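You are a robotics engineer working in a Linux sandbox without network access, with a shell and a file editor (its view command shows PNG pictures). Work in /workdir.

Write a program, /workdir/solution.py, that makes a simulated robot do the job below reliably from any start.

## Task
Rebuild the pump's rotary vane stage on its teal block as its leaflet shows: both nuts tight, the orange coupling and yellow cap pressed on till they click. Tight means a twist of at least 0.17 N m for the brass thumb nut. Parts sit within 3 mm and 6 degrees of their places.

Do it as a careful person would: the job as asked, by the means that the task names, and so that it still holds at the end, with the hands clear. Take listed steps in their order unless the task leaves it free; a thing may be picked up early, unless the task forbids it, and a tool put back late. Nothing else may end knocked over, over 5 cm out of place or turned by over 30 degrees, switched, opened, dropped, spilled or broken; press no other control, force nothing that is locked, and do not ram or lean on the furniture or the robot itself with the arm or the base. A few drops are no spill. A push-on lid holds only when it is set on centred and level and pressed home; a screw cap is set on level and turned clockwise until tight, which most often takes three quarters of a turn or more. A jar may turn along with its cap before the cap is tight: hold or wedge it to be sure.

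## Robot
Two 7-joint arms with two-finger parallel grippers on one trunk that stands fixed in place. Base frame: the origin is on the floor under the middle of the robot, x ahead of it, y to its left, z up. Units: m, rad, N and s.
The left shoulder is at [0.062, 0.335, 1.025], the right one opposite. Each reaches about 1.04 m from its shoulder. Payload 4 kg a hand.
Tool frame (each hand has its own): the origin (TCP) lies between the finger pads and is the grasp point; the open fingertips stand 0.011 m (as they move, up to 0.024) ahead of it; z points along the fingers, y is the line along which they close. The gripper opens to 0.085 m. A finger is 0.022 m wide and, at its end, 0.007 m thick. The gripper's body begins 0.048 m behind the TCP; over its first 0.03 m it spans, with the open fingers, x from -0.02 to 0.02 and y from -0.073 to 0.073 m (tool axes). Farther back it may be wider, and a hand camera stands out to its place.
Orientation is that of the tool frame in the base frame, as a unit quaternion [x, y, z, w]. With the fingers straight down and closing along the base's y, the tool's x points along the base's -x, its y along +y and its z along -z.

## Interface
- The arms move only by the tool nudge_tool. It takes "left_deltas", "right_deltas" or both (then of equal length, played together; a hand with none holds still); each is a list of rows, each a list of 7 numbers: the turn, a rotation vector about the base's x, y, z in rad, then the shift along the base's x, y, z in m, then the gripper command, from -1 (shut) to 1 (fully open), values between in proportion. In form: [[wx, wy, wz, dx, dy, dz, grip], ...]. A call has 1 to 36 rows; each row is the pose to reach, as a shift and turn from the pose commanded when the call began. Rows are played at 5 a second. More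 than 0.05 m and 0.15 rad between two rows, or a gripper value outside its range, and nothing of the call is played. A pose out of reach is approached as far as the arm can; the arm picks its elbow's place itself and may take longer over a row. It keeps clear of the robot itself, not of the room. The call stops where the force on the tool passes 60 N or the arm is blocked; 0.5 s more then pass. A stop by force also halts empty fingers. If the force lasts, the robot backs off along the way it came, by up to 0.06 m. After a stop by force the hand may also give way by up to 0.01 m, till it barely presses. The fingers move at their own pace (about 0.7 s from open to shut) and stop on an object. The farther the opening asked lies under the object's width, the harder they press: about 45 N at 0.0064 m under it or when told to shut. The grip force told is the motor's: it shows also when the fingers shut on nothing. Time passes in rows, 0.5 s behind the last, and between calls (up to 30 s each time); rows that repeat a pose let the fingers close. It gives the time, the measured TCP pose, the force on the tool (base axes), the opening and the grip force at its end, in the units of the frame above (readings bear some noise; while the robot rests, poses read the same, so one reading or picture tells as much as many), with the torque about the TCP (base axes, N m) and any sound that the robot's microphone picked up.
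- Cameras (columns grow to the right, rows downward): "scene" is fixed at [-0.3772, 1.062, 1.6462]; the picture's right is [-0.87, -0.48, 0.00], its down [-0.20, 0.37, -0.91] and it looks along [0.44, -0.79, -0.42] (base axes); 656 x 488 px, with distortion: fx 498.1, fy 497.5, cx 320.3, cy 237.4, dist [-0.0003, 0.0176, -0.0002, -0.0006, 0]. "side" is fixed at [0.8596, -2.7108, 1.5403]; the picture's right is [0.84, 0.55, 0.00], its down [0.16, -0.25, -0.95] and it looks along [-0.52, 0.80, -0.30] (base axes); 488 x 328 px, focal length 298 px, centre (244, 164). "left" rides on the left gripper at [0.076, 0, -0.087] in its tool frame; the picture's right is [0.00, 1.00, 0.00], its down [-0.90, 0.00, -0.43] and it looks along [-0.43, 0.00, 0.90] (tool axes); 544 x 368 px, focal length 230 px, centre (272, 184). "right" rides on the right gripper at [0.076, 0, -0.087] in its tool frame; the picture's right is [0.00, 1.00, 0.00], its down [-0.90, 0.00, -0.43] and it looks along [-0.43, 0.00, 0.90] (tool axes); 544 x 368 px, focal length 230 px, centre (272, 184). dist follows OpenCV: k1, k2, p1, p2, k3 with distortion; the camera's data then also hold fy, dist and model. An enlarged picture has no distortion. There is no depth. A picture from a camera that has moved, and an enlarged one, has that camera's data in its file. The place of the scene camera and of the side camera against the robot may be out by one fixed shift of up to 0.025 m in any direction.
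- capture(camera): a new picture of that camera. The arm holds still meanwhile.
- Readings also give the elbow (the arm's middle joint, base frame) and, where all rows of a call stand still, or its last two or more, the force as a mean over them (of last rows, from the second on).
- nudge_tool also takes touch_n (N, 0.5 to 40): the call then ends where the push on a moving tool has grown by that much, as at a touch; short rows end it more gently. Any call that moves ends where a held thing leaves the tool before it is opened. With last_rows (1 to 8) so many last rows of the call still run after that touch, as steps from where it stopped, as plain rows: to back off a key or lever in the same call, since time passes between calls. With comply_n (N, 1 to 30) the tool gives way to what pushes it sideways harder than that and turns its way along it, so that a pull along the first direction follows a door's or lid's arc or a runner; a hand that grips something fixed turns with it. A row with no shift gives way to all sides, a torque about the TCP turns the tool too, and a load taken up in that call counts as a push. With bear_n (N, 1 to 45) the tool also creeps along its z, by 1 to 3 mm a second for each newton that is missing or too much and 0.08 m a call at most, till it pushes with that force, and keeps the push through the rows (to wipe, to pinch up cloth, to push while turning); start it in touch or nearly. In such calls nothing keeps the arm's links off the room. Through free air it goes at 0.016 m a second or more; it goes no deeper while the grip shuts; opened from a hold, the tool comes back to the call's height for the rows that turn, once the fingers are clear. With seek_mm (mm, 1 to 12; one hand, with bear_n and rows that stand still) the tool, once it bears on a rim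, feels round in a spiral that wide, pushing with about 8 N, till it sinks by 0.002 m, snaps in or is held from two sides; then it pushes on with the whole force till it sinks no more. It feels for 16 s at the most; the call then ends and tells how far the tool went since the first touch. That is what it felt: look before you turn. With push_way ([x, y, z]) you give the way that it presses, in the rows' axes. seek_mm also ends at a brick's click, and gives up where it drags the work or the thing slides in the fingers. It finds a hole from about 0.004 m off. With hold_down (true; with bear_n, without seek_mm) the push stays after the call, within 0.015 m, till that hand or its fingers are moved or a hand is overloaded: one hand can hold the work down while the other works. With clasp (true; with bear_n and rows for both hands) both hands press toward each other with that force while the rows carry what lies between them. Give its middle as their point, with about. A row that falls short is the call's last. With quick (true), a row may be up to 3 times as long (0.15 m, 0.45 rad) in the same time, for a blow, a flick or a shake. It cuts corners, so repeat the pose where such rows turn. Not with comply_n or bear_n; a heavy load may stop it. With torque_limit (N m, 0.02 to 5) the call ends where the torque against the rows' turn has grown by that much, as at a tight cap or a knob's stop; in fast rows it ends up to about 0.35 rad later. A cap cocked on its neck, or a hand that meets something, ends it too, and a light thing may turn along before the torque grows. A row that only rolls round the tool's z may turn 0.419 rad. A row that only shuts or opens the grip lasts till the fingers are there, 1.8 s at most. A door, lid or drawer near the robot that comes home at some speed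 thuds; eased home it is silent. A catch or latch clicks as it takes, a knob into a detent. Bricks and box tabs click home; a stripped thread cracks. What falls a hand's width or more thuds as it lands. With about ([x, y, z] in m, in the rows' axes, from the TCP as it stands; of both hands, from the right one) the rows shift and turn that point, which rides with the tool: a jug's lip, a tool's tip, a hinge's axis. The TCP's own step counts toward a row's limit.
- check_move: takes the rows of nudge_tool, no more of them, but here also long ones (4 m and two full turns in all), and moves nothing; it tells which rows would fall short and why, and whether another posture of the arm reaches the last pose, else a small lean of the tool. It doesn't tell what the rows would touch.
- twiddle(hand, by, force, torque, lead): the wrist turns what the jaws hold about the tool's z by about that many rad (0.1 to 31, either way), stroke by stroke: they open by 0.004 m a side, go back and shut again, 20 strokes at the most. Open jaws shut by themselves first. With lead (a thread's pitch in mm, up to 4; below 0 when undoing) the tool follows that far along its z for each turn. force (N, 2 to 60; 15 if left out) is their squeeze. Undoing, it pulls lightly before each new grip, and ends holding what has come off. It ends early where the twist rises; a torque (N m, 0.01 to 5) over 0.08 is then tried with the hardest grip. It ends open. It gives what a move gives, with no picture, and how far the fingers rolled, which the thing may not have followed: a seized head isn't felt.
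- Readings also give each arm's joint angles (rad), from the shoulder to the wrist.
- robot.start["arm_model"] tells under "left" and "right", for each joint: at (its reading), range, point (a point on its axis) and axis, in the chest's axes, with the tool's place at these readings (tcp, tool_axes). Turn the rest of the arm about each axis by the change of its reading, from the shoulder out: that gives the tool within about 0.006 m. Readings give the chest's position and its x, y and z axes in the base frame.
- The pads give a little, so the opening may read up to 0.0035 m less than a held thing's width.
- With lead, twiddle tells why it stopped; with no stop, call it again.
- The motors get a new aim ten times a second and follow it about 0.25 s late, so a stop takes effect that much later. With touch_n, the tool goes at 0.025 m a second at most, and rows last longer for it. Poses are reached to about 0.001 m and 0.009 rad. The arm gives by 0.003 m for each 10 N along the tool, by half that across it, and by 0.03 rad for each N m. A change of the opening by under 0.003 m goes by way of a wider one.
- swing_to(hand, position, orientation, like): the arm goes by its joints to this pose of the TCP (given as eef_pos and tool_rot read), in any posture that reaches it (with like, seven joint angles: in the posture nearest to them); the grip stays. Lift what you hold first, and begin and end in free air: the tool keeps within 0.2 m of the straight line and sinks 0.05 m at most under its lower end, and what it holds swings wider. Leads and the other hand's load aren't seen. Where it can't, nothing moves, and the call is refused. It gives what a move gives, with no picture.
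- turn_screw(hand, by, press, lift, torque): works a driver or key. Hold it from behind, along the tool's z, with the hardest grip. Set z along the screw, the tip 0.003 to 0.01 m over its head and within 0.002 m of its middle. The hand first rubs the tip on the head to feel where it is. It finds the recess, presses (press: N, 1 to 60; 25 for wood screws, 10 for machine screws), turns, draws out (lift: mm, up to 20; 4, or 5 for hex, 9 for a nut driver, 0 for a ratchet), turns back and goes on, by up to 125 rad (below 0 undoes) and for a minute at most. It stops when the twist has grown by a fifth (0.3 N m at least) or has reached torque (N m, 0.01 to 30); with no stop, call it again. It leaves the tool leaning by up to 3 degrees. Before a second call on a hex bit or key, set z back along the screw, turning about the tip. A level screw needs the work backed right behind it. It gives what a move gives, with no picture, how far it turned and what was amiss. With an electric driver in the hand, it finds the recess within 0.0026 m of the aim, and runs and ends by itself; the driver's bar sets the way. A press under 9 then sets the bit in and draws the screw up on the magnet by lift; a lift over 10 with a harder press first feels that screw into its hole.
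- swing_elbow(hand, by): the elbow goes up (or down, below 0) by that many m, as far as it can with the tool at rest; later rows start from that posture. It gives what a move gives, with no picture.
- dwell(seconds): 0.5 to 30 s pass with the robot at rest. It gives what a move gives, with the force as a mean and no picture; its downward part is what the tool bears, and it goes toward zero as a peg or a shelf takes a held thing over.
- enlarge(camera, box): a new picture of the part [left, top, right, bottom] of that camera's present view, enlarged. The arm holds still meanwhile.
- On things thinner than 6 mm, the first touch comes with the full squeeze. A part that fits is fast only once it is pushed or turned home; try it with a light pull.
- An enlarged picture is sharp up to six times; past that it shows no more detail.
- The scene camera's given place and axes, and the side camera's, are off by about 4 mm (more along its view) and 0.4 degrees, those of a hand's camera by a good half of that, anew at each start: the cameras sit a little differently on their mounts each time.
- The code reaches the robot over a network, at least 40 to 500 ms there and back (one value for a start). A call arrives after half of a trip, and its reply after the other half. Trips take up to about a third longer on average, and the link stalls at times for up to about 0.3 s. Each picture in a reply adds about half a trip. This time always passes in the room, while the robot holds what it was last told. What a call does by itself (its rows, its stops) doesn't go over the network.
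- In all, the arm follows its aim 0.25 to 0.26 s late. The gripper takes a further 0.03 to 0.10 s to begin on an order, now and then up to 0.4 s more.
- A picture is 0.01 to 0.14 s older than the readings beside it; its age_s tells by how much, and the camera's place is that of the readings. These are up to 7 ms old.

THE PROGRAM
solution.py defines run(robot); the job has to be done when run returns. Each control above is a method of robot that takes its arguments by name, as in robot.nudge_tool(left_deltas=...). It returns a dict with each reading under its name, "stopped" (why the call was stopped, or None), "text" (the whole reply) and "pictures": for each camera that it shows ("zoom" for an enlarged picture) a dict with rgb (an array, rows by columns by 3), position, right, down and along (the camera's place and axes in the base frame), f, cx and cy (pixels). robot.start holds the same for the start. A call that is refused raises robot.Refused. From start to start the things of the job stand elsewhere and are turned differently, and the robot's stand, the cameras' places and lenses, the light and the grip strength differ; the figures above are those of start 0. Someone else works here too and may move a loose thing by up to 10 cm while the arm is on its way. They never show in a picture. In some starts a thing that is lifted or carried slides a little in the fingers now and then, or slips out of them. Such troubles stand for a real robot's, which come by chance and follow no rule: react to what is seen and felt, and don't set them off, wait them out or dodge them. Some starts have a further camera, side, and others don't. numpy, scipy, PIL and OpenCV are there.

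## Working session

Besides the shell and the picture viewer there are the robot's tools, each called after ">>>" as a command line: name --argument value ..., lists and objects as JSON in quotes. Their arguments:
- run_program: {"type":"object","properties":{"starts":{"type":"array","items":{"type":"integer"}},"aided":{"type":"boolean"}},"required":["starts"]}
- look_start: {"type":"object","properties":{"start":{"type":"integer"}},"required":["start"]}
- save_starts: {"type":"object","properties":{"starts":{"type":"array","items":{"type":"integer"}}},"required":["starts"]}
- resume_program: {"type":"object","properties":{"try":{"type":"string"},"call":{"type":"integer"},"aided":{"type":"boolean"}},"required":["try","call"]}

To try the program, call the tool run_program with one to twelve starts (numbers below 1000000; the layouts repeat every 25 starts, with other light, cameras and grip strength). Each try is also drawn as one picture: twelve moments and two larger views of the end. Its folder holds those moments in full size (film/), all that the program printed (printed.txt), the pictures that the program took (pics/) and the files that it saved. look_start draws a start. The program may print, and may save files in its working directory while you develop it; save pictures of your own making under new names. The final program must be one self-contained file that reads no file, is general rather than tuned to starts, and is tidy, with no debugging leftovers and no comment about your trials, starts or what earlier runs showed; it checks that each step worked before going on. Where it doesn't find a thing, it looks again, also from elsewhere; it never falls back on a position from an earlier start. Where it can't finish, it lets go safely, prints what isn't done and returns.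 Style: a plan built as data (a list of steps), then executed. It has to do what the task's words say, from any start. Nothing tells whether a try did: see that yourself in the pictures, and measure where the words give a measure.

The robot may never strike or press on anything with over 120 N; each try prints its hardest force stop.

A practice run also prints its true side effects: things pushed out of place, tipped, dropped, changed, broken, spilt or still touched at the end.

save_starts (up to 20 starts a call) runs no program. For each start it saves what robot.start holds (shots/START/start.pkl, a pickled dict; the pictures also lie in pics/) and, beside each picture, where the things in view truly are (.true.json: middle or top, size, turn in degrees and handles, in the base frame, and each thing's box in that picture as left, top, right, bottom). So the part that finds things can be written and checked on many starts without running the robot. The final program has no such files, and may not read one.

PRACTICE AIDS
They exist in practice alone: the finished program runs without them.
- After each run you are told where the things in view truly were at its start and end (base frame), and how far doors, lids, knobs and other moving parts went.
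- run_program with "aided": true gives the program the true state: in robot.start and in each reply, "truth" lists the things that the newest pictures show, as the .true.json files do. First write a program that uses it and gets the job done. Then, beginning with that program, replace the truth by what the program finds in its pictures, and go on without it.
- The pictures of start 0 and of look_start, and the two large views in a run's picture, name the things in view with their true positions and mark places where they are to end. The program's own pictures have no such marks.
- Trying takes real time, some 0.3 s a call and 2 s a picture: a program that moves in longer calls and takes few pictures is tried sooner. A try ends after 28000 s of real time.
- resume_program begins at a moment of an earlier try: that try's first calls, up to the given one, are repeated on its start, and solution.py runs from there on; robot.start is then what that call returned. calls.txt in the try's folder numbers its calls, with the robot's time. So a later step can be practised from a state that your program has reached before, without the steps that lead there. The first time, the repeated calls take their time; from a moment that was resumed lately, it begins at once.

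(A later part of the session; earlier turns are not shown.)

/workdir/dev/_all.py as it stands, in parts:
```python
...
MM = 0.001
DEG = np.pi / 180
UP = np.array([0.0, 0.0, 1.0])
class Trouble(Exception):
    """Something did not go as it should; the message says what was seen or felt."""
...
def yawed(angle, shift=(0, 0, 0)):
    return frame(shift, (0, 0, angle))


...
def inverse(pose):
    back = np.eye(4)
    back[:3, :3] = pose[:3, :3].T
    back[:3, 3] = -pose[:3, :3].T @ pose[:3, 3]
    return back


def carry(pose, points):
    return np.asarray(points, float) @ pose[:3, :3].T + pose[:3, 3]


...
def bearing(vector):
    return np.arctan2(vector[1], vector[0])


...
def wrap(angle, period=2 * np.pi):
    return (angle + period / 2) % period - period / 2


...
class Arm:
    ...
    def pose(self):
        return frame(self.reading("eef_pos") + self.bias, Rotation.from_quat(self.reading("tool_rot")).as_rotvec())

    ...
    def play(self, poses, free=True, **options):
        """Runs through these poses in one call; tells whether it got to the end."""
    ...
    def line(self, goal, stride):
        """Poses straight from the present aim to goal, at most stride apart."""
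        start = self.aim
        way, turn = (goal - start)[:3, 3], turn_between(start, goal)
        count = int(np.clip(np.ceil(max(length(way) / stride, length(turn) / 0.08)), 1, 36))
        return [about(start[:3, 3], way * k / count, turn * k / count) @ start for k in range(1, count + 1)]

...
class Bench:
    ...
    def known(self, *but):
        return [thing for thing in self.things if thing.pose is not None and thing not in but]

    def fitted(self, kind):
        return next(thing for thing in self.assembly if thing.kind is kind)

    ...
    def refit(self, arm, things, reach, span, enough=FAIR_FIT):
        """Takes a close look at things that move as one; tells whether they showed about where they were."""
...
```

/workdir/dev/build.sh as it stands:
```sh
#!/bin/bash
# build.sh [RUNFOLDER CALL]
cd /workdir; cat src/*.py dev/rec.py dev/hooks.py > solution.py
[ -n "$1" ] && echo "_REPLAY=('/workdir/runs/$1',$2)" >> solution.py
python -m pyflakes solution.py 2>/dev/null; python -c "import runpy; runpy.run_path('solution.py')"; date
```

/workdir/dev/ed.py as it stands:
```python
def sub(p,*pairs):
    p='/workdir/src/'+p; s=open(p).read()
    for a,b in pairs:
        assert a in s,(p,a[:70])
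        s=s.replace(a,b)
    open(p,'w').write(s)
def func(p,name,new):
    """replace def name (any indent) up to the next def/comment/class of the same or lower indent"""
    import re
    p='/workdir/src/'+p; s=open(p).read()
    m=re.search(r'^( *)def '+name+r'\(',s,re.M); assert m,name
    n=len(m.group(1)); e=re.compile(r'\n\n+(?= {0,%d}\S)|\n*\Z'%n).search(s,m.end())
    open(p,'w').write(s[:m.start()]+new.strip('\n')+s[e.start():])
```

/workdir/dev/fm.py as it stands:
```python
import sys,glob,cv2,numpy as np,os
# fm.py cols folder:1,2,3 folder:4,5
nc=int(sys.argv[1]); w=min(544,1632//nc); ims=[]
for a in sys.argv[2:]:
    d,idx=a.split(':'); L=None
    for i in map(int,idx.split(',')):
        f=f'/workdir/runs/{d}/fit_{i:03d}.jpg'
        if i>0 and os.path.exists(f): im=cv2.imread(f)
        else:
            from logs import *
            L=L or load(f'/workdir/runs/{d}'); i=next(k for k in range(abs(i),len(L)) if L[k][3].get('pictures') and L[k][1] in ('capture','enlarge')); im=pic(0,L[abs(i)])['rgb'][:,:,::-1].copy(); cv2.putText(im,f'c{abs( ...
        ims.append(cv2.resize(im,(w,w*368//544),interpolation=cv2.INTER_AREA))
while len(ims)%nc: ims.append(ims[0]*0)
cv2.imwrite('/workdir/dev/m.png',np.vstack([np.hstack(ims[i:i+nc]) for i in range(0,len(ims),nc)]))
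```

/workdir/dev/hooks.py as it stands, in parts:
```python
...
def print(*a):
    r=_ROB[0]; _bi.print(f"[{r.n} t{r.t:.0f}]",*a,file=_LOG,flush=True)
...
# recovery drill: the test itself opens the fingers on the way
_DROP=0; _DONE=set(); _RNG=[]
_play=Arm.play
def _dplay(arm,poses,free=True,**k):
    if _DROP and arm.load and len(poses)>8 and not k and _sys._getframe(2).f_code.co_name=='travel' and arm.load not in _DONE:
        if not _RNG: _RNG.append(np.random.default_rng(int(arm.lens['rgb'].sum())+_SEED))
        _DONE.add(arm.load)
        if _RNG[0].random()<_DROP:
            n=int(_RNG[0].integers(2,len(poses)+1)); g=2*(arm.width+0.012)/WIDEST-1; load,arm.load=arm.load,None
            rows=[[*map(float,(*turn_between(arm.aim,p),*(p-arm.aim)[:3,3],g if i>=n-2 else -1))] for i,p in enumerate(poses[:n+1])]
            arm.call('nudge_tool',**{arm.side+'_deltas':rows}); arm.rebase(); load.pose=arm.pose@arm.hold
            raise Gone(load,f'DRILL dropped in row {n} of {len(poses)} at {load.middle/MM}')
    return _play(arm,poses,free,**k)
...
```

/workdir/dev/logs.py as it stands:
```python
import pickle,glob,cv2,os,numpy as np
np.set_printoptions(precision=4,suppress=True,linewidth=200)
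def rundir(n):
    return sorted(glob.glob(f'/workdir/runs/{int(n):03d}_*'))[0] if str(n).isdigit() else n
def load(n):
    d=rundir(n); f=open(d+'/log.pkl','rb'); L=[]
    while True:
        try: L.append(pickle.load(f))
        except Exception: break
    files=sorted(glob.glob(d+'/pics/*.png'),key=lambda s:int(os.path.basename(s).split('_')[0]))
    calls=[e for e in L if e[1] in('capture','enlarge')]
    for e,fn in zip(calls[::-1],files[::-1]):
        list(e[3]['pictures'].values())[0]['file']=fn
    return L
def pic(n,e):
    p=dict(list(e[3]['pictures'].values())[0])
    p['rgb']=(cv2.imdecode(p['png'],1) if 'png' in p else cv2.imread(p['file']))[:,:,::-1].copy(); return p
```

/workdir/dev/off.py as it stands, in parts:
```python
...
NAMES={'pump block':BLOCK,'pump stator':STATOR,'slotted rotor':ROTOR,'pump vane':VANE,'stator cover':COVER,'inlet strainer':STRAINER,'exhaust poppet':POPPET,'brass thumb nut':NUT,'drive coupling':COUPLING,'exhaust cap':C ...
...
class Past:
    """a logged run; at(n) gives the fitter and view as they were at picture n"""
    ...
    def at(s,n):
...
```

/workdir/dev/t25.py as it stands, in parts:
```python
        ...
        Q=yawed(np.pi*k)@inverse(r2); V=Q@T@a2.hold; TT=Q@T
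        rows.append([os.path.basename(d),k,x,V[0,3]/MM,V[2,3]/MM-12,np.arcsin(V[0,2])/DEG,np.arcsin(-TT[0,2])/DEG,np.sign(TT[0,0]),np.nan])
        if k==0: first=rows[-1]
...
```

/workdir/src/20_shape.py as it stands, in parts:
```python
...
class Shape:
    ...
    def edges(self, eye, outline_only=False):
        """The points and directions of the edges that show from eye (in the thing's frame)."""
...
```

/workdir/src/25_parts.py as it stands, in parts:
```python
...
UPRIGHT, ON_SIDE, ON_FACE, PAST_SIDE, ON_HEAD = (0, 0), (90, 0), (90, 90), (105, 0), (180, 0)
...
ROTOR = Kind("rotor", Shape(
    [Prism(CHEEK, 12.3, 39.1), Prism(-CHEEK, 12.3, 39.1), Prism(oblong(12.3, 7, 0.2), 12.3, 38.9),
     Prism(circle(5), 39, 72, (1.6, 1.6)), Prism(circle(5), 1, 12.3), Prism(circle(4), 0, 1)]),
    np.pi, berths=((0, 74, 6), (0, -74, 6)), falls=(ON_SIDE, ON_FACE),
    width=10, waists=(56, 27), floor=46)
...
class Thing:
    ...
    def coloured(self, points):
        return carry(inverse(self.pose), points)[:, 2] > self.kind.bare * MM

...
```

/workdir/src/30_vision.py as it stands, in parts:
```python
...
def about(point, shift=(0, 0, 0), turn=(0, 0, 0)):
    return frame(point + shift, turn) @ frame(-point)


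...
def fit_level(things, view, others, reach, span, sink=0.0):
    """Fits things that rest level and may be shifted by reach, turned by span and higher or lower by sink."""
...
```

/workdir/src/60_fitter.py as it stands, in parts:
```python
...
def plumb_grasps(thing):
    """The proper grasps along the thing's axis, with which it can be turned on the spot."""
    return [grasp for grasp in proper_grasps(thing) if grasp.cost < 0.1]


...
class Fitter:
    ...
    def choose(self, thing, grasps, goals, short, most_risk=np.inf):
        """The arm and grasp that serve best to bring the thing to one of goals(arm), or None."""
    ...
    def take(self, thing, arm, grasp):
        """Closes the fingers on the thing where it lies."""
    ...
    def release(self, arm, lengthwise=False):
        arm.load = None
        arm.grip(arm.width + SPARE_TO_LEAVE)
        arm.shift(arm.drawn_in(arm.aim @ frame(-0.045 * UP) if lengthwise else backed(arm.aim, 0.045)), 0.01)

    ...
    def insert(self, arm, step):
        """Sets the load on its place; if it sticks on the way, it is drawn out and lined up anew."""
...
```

View /workdir/dev/m.png

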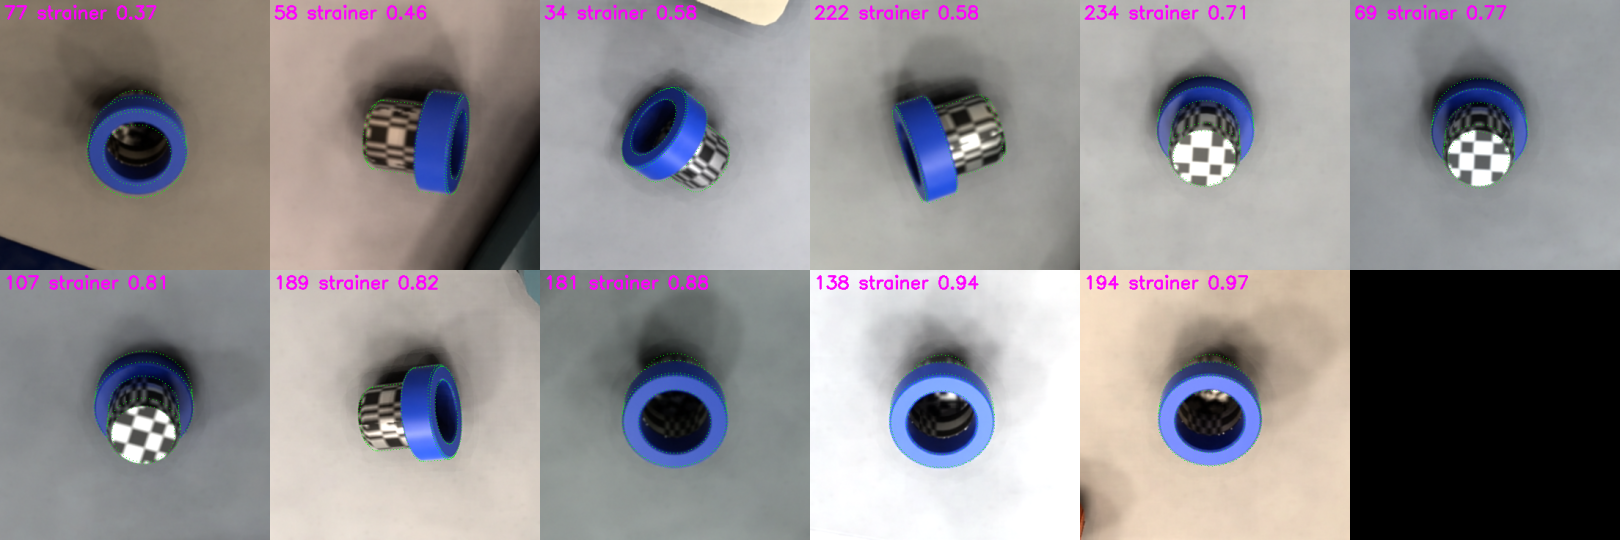

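```bash
cd /workdir/dev; export OMP_NUM_THREADS=1; python t25.py 037; python - <<'EOF'
import pickle,numpy as np
np.set_printoptions(precision=1,suppress=True)
for r in pickle.load(open('/workdir/dev/tmp/vrows.pkl','rb')): print(r[0],r[1],np.array(r[2:]))
EOF
grep -h "feel 3" ../runs/037_*/dev.txt | sed 's/  */ /g'; python fm.py 3 037_start77:113,136,151 037_start1000:131,146,183
```

```text
x_final x_release short tilt lean_out cam_out again
cam -1 lean 0 final [13.7 13.7 16.6] rel 13.1 0.3 short {16, 14, 15}
cam -1 lean 8 final [14.  14.7] rel 12.7 0.4 short {15}
cam -1 lean 16 final [14.4 14.4 14.6] rel 14.2 0.3 short {15}
cam 1 lean 0 final [12.7 12.7 12.8 13.3 13.7 13.8] rel 13.0 0.3 short {16, 17, 15}
cam 1 lean 16 final [12.4] rel 12.7 0.0 short {15}
cam 1 lean 24 final [12.3] rel 13.0 0.0 short {14}
again diff [-0.3 -0.1  0.   0.3  0.6  1.   1.2  1.3]
[10.   1.8  1.9  5.8 -0.7]
037_start1000 0 [14.4 14.5 15.5 -0.1 15.5 -1.  15.4]
037_start1000 1 [13.3 12.7 14.6 -0.2 -0.1  1.   nan]
037_start1008 0 [12.7 13.  15.6 -0.  -0.3  1.  12.7]
037_start1008 1 [13.7 13.4 15.3 -0.  -0.1 -1.   nan]
037_start1016 0 [14.  13.1 15.3 -0.1  7.9 -1.  14.6]
037_start1016 1 [12.3 13.  13.7 -0.1 24.2  1.   nan]
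037_start1018 0 [14.7 12.4 15.3  0.   8.2 -1.  15.9]
037_start1018 1 [13.8 13.3 15.3 -0.1 -0.1  1.   nan]
037_start1025 0 [14.4 14.3 14.6  0.2 16.2 -1.  15.7]
037_start1025 1 [12.8 12.6 14.8  0.1  0.   1.   nan]
037_start1033 0 [13.7 13.5 16.6  0.1  0.1  1.  13.4]
037_start1033 1 [16.6 12.6 15.6  0.3  0.3 -1.   nan]
037_start77 0 [12.4 12.7 15.3 -0.2 15.9  1.  12.3]
037_start77 1 [14.6 13.7 14.7  0.1 16.1 -1.   nan]
037_start80 0 [12.7 13.  15.9  0.   0.1  1.  13. ]
037_start80 1 [13.7 13.1 14.3  0.2  0.3 -1.   nan]
[126 t256] feel 3 True [-0.99 -0.59 0.51] [ 0. 0. -0.5]
[178 t360] feel 3 True [ 0.45 -0.35 -0.36] [-0.2 -0.4 0.8]
[136 t186] feel 3 True [-0.35 -0.02 0.61] [-0.1 0.4 -0.2]
[159 t214] feel 3 True [-0.5 -0.09 0.34] [ 0.5 0.4 -0.6]
[120 t191] feel 3 True [-0.47 -0.32 0.28] [ 0.1 -0.3 0.5]
[160 t256] feel 3 True [ 0.05 0.28 -1.27] [ 1.2 0.1 -0.4]
[101 t143] feel 3 True [0.44 0.79 0.3 ] [0.2 0.3 0. ]
[139 t194] feel 3 True [ 0.17 -0.01 0.29] [ 0.5 -0.1 -0.9]
[120 t168] feel 3 True [-0.01 -1.22 -0.46] [0.1 0.9 0.2]
[191 t285] feel 3 True [-0.15 -0.19 -0.25] [0.5 0.9 1.1]
[133 t229] feel 3 True [0.45 0.32 1.59] [ 1.1 -1.3 0.5]
[156 t263] feel 3 True [0.79 0.58 0.58] [-1.7 -1.9 0.1]
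[108 t203] feel 3 True [0.11 0.19 0.33] [-0.6 -0.2 -0.5]
[131 t240] feel 3 True [-0.06 0.44 -0.33] [-1.1 0.1 0. ]
[141 t220] feel 3 True [-0.33 -0.09 0.91] [ 0.4 -0.4 -0.4]
[164 t252] feel 3 True [ 0.32 0.09 -0.74] [ 0.4 0.2 -0.8]
```

View /workdir/dev/m.png

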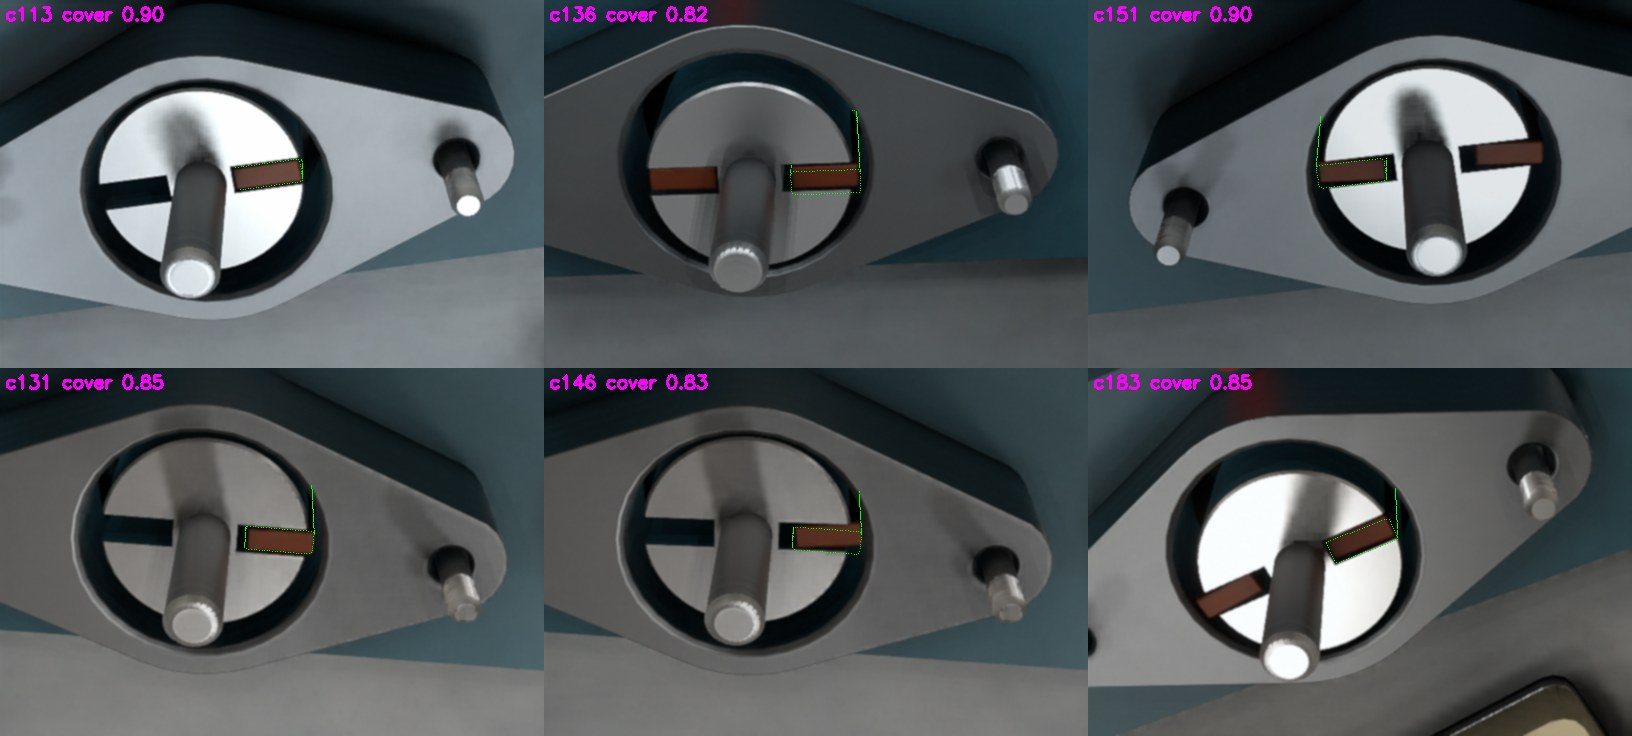

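```bash
cd /workdir/dev; export OMP_NUM_THREADS=1; python - <<'EOF'
s=open('t25.py').read()
s=s.replace("np.sign(TT[0,0]),np.nan])","np.sign(TT[0,0]),np.nan]); X.append([x,V[0,3]/MM,V[1,3]/MM,V[2,3]/MM-12,wrap(bearing(V[:,0]),np.pi)/DEG,np.arcsin(-TT[0,2])/DEG,np.sign(TT[0,0]),*(Q[:3,:3]@np.array(r[side+'_contact_force'])),*(Q[:3,:3]@(np.array(P.L[rel][3][side+'_eef_pos'])-r[side+'_eef_pos'])/MM),sum('seek_mm' in P.L[j][2] for j in range(m-3,rel)),r[side+'_width']/MM,int(os.path.basename(d)[:3]),int(d.split('start')[1]),n])")
s=s.replace("rows=[]\n","rows=[]; X=[]\n")+"np.save('tmp/vx.npy',X)\n"
open('t25.py','w').write(s)
EOF
time python t25.py "0[23]*" >/dev/null; python - <<'EOF'
import numpy as np
np.set_printoptions(precision=1,suppress=True,linewidth=200)
X=np.load('/workdir/dev/tmp/vx.npy'); j=X[:,0]-X[:,1]; print(len(X),np.percentile(j,[1,5,25,50,75,90,95,99]))
print('final xrel y short yaw lean cam F3 move3 seek width run start n')
for k in np.argsort(-j)[:14]: print(' '.join(f'{v:6.1f}' for v in X[k]))
print(X.std(0)); print(np.corrcoef(np.c_[j,X[:,:15]].T)[0,1:]*10); print(np.corrcoef(np.c_[abs(j-np.median(j)),abs(X[:,:15])].T)[0,1:]*10)
for c in (-1,1): print(c,np.percentile(j[X[:,6]==c],[5,25,50,75,95]),(X[:,6]==c).sum())
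EOF
```

```text
85 [-1.8 -1.  -0.3  0.2  0.6  1.6  1.8  3. ]
final xrel y short yaw lean cam F3 move3 seek width run start n
  16.6   12.6   -0.9   15.6    0.1    0.3   -1.0    0.4    2.5    0.1   -0.3   -0.3   -0.2    0.0    4.7   37.0 1033.0  161.0
  17.0   14.2   -0.2   14.7    0.0    8.1   -1.0   -0.1   -0.7    0.1   -0.1   -0.3    0.1    0.0    4.6   30.0    6.0  180.0
  14.7   12.4   -0.6   15.3    0.1    8.2   -1.0   -0.3   -0.1    0.0    0.1   -0.2   -1.3    0.0    5.0   37.0 1018.0  106.0
  16.1   14.2    0.1   14.1    0.2   -0.0    1.0   -0.3    0.1    0.8    0.0    0.0    0.2    0.0    4.9   24.0   42.0  133.0
  15.8   13.9    0.4   14.9    0.1    0.4   -1.0   -0.9   -0.5   -0.6    0.1    0.1   -0.1    0.0    4.7   25.0   66.0  131.0
  15.8   14.0   -0.5   15.0   -0.1    0.1   -1.0   -0.6   -0.6   -0.6    0.8   -0.1   -0.1    0.0    4.6   25.0   63.0  137.0
  16.0   14.3    0.4   14.5   -0.1    8.3   -1.0    0.1    0.7    0.5    0.1   -0.1    0.3    0.0    5.0   24.0   40.0  147.0
  15.4   13.7   -0.4   21.9    0.3   32.1   -1.0    0.1   -0.7    0.5   -0.1    0.0    0.0    0.0    5.0   26.0   72.0  146.0
  15.6   14.0   -0.5   14.5   -0.1    0.4    1.0   -0.1    0.1    0.3    0.0    0.1    0.3    0.0    4.8   24.0   46.0  146.0
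  15.8   14.3   -1.0   14.8   -0.1   -0.4    1.0   -0.3    0.4   -0.3    0.1   -0.3    0.4    0.0    4.8   25.0   69.0  158.0
  16.0   14.5    0.2   14.8   -0.1    8.5   -1.0   -0.2    0.2    0.0   -0.0   -0.1    0.3    0.0    4.8   26.0   41.0  113.0
  16.7   15.3    0.3   14.6    0.1    8.3   -1.0    0.1   -0.1   -0.4    0.2    0.7    0.5    0.0    4.7   30.0    1.0  164.0
  15.8   14.8    1.3   14.9    0.1   16.2   -1.0    0.1   -1.6   -0.1    0.0    0.1    0.0    0.0    4.8   24.0   40.0  113.0
  14.9   13.9   -0.8   16.1   -0.2   23.9   -1.0    0.2    1.4   -0.4   -0.1   -0.1    0.1    0.0    4.8   30.0    4.0  179.0
[  1.1   0.7   0.6   1.    0.2   8.5   1.    0.5   0.6   0.6   0.3   0.2   0.3   0.2   0.2   4.8 340.   68.8]
[ 7.4 -2.2 -1.5  1.1  0.8  0.2 -2.8 -0.1  1.3 -1.4  0.3 -0.7 -1.5 -1.9 -0.2]
[ 2.1 -1.5  0.3  1.  -1.3  0.1  nan -0.2  2.  -0.6  0.4  2.   0.2  0.9  0. ]
-1 [-0.8 -0.   0.3  0.9  2. ] 53
1 [-1.2 -0.5 -0.2  0.2  1.6] 32
real	0m27.293s
user	0m25.458s
sys	0m1.693s
numpy/lib/_function_base_impl.py:3065: RuntimeWarning: invalid value encountered in divide
  c /= stddev[:, None]
numpy/lib/_function_base_impl.py:3066: RuntimeWarning: invalid value encountered in divide
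  c /= stddev[None, :]
```

```bash
cd /workdir/dev; python - <<'EOF'
from off import *
np.set_printoptions(precision=2,suppress=True,linewidth=200)
for s in (77,1000,1016,1018,1025,1033):
    P=Past(f'037_start{s}')
    for n,name,kw,r in P.L:
        if 'torque_limit' in kw:
            side='left' if 'left_deltas' in kw else 'right'
            q=lambda r: Rotation.from_quat(r[side+'_tool_rot'])
            prev=next(e[3] for e in P.L[:n][::-1] if 'left_eef_pos' in e[3])
            print(s,n,f'{kw[side+"_deltas"][-1][2]/DEG:.1f}',(q(r)*q(prev).inv()).as_rotvec()/DEG,r['stopped'],r[side+'_contact_force'],r[side+'_torque'])
            if 'torque_limit' not in P.L[n+1][2]:
                k=[j for j in P.S if j>n and P.S[j]['why']=='sighting'][0]; k0=[j for j in P.S if j<n and P.S[j]['why']=='sighting'][-1]
                for j in (k0,k):
                    f,arm,view=P.at(j); b=f.bench; ro=b.fitted(ROTOR); fit=fit_level([ro],view,b.known(ro),MM,20*DEG)
                    print('    rotor yaw',j,f'{wrap(bearing((inverse(b.block.pose)@fit.motion@ro.pose)[:,0]),np.pi)/DEG:.1f} q {fit.quality:.2f}')
EOF
grep "INSPECT vane" ../runs/037_start1033/dev.txt
```

```text
77 145 -89.7 [ -0.22  -0.   -89.31] None [-0.5, -1.0, 0.9] [-0.01, -0.05, -0.02]
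77 146 89.7 [-0.07 -0.25 89.65] None [0.5, 0.8, 1.2] [-0.01, -0.01, -0.01]
    rotor yaw 136 -0.4 q 0.76
    rotor yaw 151 -0.5 q 0.63
1000 140 89.9 [-0.36  0.32 89.56] None [2.2, -1.4, 0.3] [-0.09, -0.11, 0.02]
1000 141 -89.9 [  0.1    0.16 -89.82] None [-1.4, -0.3, -0.5] [-0.01, 0.1, 0.01]
    rotor yaw 131 0.3 q 0.85
    rotor yaw 146 2.7 q 0.84
1016 134 89.5 [-0.12 -0.26 89.67] None [0.6, -0.6, 0.5] [-0.07, -0.02, -0.02]
1016 135 -89.5 [ -0.26   0.15 -89.51] None [0.6, 0.1, -0.5] [0.01, 0.0, 0.01]
    rotor yaw 125 0.9 q 0.77
    rotor yaw 140 0.2 q 0.80
1018 115 89.4 [ 0.08 -0.27 89.37] None [1.0, 1.8, -0.5] [0.13, -0.05, 0.02]
1018 116 -89.4 [  0.05   0.27 -89.53] None [0.1, 0.1, -1.3] [0.0, -0.01, -0.03]
    rotor yaw 106 0.7 q 0.84
    rotor yaw 121 0.1 q 0.82
1018 153 -90.6 [  0.1   -0.21 -90.53] None [0.6, -0.7, -0.5] [0.01, -0.02, 0.01]
1018 154 90.6 [-0.02  0.05 90.58] None [0.5, -0.3, -1.4] [-0.03, -0.02, -0.03]
    rotor yaw 144 -0.6 q 0.82
    rotor yaw 159 1.6 q 0.84
1025 134 90.4 [-0.    0.04 90.18] None [0.6, -0.8, -0.7] [-0.05, -0.03, 0.02]
1025 135 -90.4 [  0.61  -0.22 -90.18] None [2.6, -0.5, -0.5] [-0.02, -0.1, 0.0]
    rotor yaw 125 0.3 q 0.82
    rotor yaw 140 0.9 q 0.85
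1025 153 90.4 [-0.09  0.52 90.29] None [1.4, 0.6, 2.4] [0.08, 0.04, -0.02]
1025 154 -90.4 [ -0.05  -0.4  -90.45] None [3.2, -0.3, 1.6] [0.02, -0.07, -0.02]
    rotor yaw 143 0.3 q 0.78
    rotor yaw 159 1.5 q 0.81
1033 174 -89.5 [ -0.36   0.05 -89.7 ] None [-1.3, -1.4, -0.5] [-0.06, 0.05, -0.01]
1033 175 89.5 [-0.13  0.38 89.7 ] None [0.3, -1.7, -0.4] [-0.06, 0.0, -0.01]
    rotor yaw 165 -0.9 q 0.80
    rotor yaw 180 -0.9 q 0.81
[138 t236]   INSPECT vane [0.4 0.  0. ] yaw 0.0 tilt 0.0 q=0.86
[161 t271]   INSPECT vane [-3.6  0.   0. ] yaw 0.0 tilt 0.0 q=0.90
[165 t279]   INSPECT vane [-3.2 -0.   0. ] yaw 0.0 tilt 0.0 q=0.91
[180 t309]   INSPECT vane [0. 0. 0.] yaw 0.0 tilt 0.0 q=0.86
```

```bash
cd /workdir/dev; cat > /tmp/e3.py <<'EOF'
import sys; sys.path.insert(0,'/workdir/dev')
from ed import *
func('60_fitter.py','wipe_in','''
    def turn_rotor(self, *angles):
        """Turns the fitted rotor by its shaft to these angles against the studs' line; gives the one that shows then."""
        bench, rotor = self.bench, self.bench.fitted(ROTOR)
        rest = rotor.pose

        def shown():
            return wrap(bearing(rotor.pose[:, 0]) - bearing(bench.block.pose[:, 0]), np.pi)

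        choice = self.choose(rotor, plumb_grasps(rotor), lambda arm: [rest @ yawed(angles[0])], 0.0)
        if choice is None:
            raise Trouble("no hand gets at the rotor's shaft")
        arm = choice[0]
        try:
            self.take(rotor, *choice)
            goals = [about(rotor.middle, turn=(angle - shown()) * UP) @ arm.aim for angle in angles]
        finally:
            arm.load, rotor.pose = None, rest
        for goal in goals:
            arm.play(arm.line(goal, MM), False, torque_limit=0.2)
        self.release(arm)
        bench.refit(arm, [rotor], 4 * MM, 30 * DEG)
        return shown()

    def wipe_in(self, vane):
        """Turns the vane to the narrow side of the bore and back, so that the wall pushes it into its slot.

        Vanes lag behind in their slots, so the rotor ends a little past the studs' line.
        """
        side = np.sign(carry(inverse(self.bench.block.pose), vane.middle)[0])
        end = -2 * DEG * side
        angle = self.turn_rotor(90 * DEG * side, end)
        for _ in range(3):
            if abs(angle - end) > 2 * DEG:
                angle = self.turn_rotor(end)
''')
EOF
python /tmp/e3.py; python - <<'EOF'
from off import *
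for k in NAMES.values():
    for fall in (UPRIGHT,*k.falls):
        t=Thing(k,k.rest(fall)); p,a=t.edges(.25*UP); c=t.coloured(p); h=np.median(p[c,2]); flat=(abs(p[:,2]-h)<8*MM)&(abs(a[:,2])<.9)
        print(k.name,fall,len(p),c.sum(),flat.sum(),c[flat].sum(),round(h/MM,1),end=' | ')
EOF
export OMP_NUM_THREADS=1; cat t6.py | head -30
```

```text
block (0, 0) 632 632 404 404 30.8 | stator (0, 0) 334 334 334 334 27.9 | stator (90, 68) 192 192 68 68 49.5 | rotor (0, 0) 401 401 186 186 39.1 | rotor (90, 0) 423 423 211 211 22.4 | rotor (90, 90) 311 311 189 189 22.8 | vane (0, 0) 69 69 69 69 26.9 | vane (90, 90) 190 190 160 160 4.4 | vane (90, 0) 208 208 128 128 12.5 | cover (0, 0) 394 394 213 213 8.0 | cover (180, 0) 222 222 222 222 19.9 | strainer (0, 0) 230 230 230 230 25.0 | strainer (73, 0) 337 257 174 115 19.2 | strainer (180, 0) 200 87 87 87 8.6 | poppet (0, 0) 135 135 135 135 19.1 | poppet (90, 0) 263 263 189 189 7.8 | poppet (180, 0) 167 167 89 89 10.1 | thumb nut (0, 0) 171 171 171 171 16.0 | thumb nut (90, 0) 191 191 140 140 17.4 | thumb nut (47, 0) 236 236 207 207 14.9 | thumb nut (180, 0) 142 142 142 142 10.7 | coupling (0, 0) 153 153 153 153 18.8 | coupling (90, 0) 159 159 121 121 18.8 | coupling (180, 0) 118 118 118 118 20.1 | cap (0, 0) 174 174 174 174 28.1 | cap (90, 0) 192 192 131 131 21.0 | cap (180, 0) 168 168 168 168 30.1 | rotor stand (0, 0) 140 140 140 140 17.8 | # offline planning test: every step on every layout, and fallen parts
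from off import *
import time
def drag(f,t):
    def stop(arm,g): raise KeyError(f'[drag {arm.side[0]} {180-tilt_of(g)/DEG:.0f}]')
    f.bench.go_over=stop
    try: f.drag_clear(t); return '[none]'
    except KeyError as e:
        t.pose=frame(f.bench.way_out(t))@t.pose; return e.args[0]+str(f.next_move(st,t) is not None)
rng=np.random.default_rng(0)
for s in map(int,sys.argv[2:]):
    f=Fitter(Fake(start(s)),PLAN); b=f.bench; b.table=0.74; T=truths(s); out=[]; t0=time.time()
    for t in b.things:
        m=[u for u in T if u.kind is t.kind]
        if m: t.pose=m[0].pose; T.remove(m[0]); b.ground.append(t.middle[:2])
    for st in PLAN:
        t=b.loose(st.kind)[0]
        if t.pose is not None:
          home=t.pose
          for fall in ([None] if sys.argv[1]=='n' else st.kind.falls):
            if fall:
                t.pose=home; p=(*Thing(t.kind,(b.free_places(t,UPRIGHT,b.arms[rng.integers(2)])+[home])[0]).middle[:2],0.74); t.pose=yawed(rng.uniform(0,6.28),p)@t.kind.rest(fall)
            r=st.kind.name[-5:]+(str(fall[0]) if fall else '')+':'
            for k in range(4):
                try: arm,g,fl=f.next_move(st,t)
                except TypeError: r+='FAIL'+drag(f,t); break
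                r+=f"{arm.side[0]}{180-tilt_of(t.pose@g.tool)/DEG:.0f}"
                if fl: break
                fl,t.pose=next((fl,p) for fl in t.kind.landings if (p:=f.best_goal(arm,inverse(g.tool),g.width,f.on_table(t,fl,arm),0.002,b.clearance(t))[1]) is not None); r+=f'>{fl[0]}>'
                if fl in t.kind.topples: t.pose=yawed(bearing(t.pose[:,2]),(*t.middle[:2],.74))@t.kind.rest(t.kind.falls[0] if fl[0]>90 else UPRIGHT)
```

```bash
cd /workdir; sed -i 's/if _RNG\[0\].random()<_DROP:/if _RNG[0].random()<_DROP or load.kind in _ALWAYS:/; s/^_DROP=0; /_ALWAYS=(); _DROP=0; /' dev/hooks.py; sed -i "s/^_wrap(Fitter,'wipe_in'.*/_wrap(Fitter,'turn_rotor',lambda r,b,s,*a: print('  TURNED',np.array(a)\/DEG,f'{r\/DEG:.1f} q={_BEST[1]:.2f}'))/" dev/hooks.py; dev/build.sh; echo "_FORCEWIPE=14.2; _DROP=0.1; _ALWAYS=(STRAINER,)" >> solution.py
```

```text
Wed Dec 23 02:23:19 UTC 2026
```

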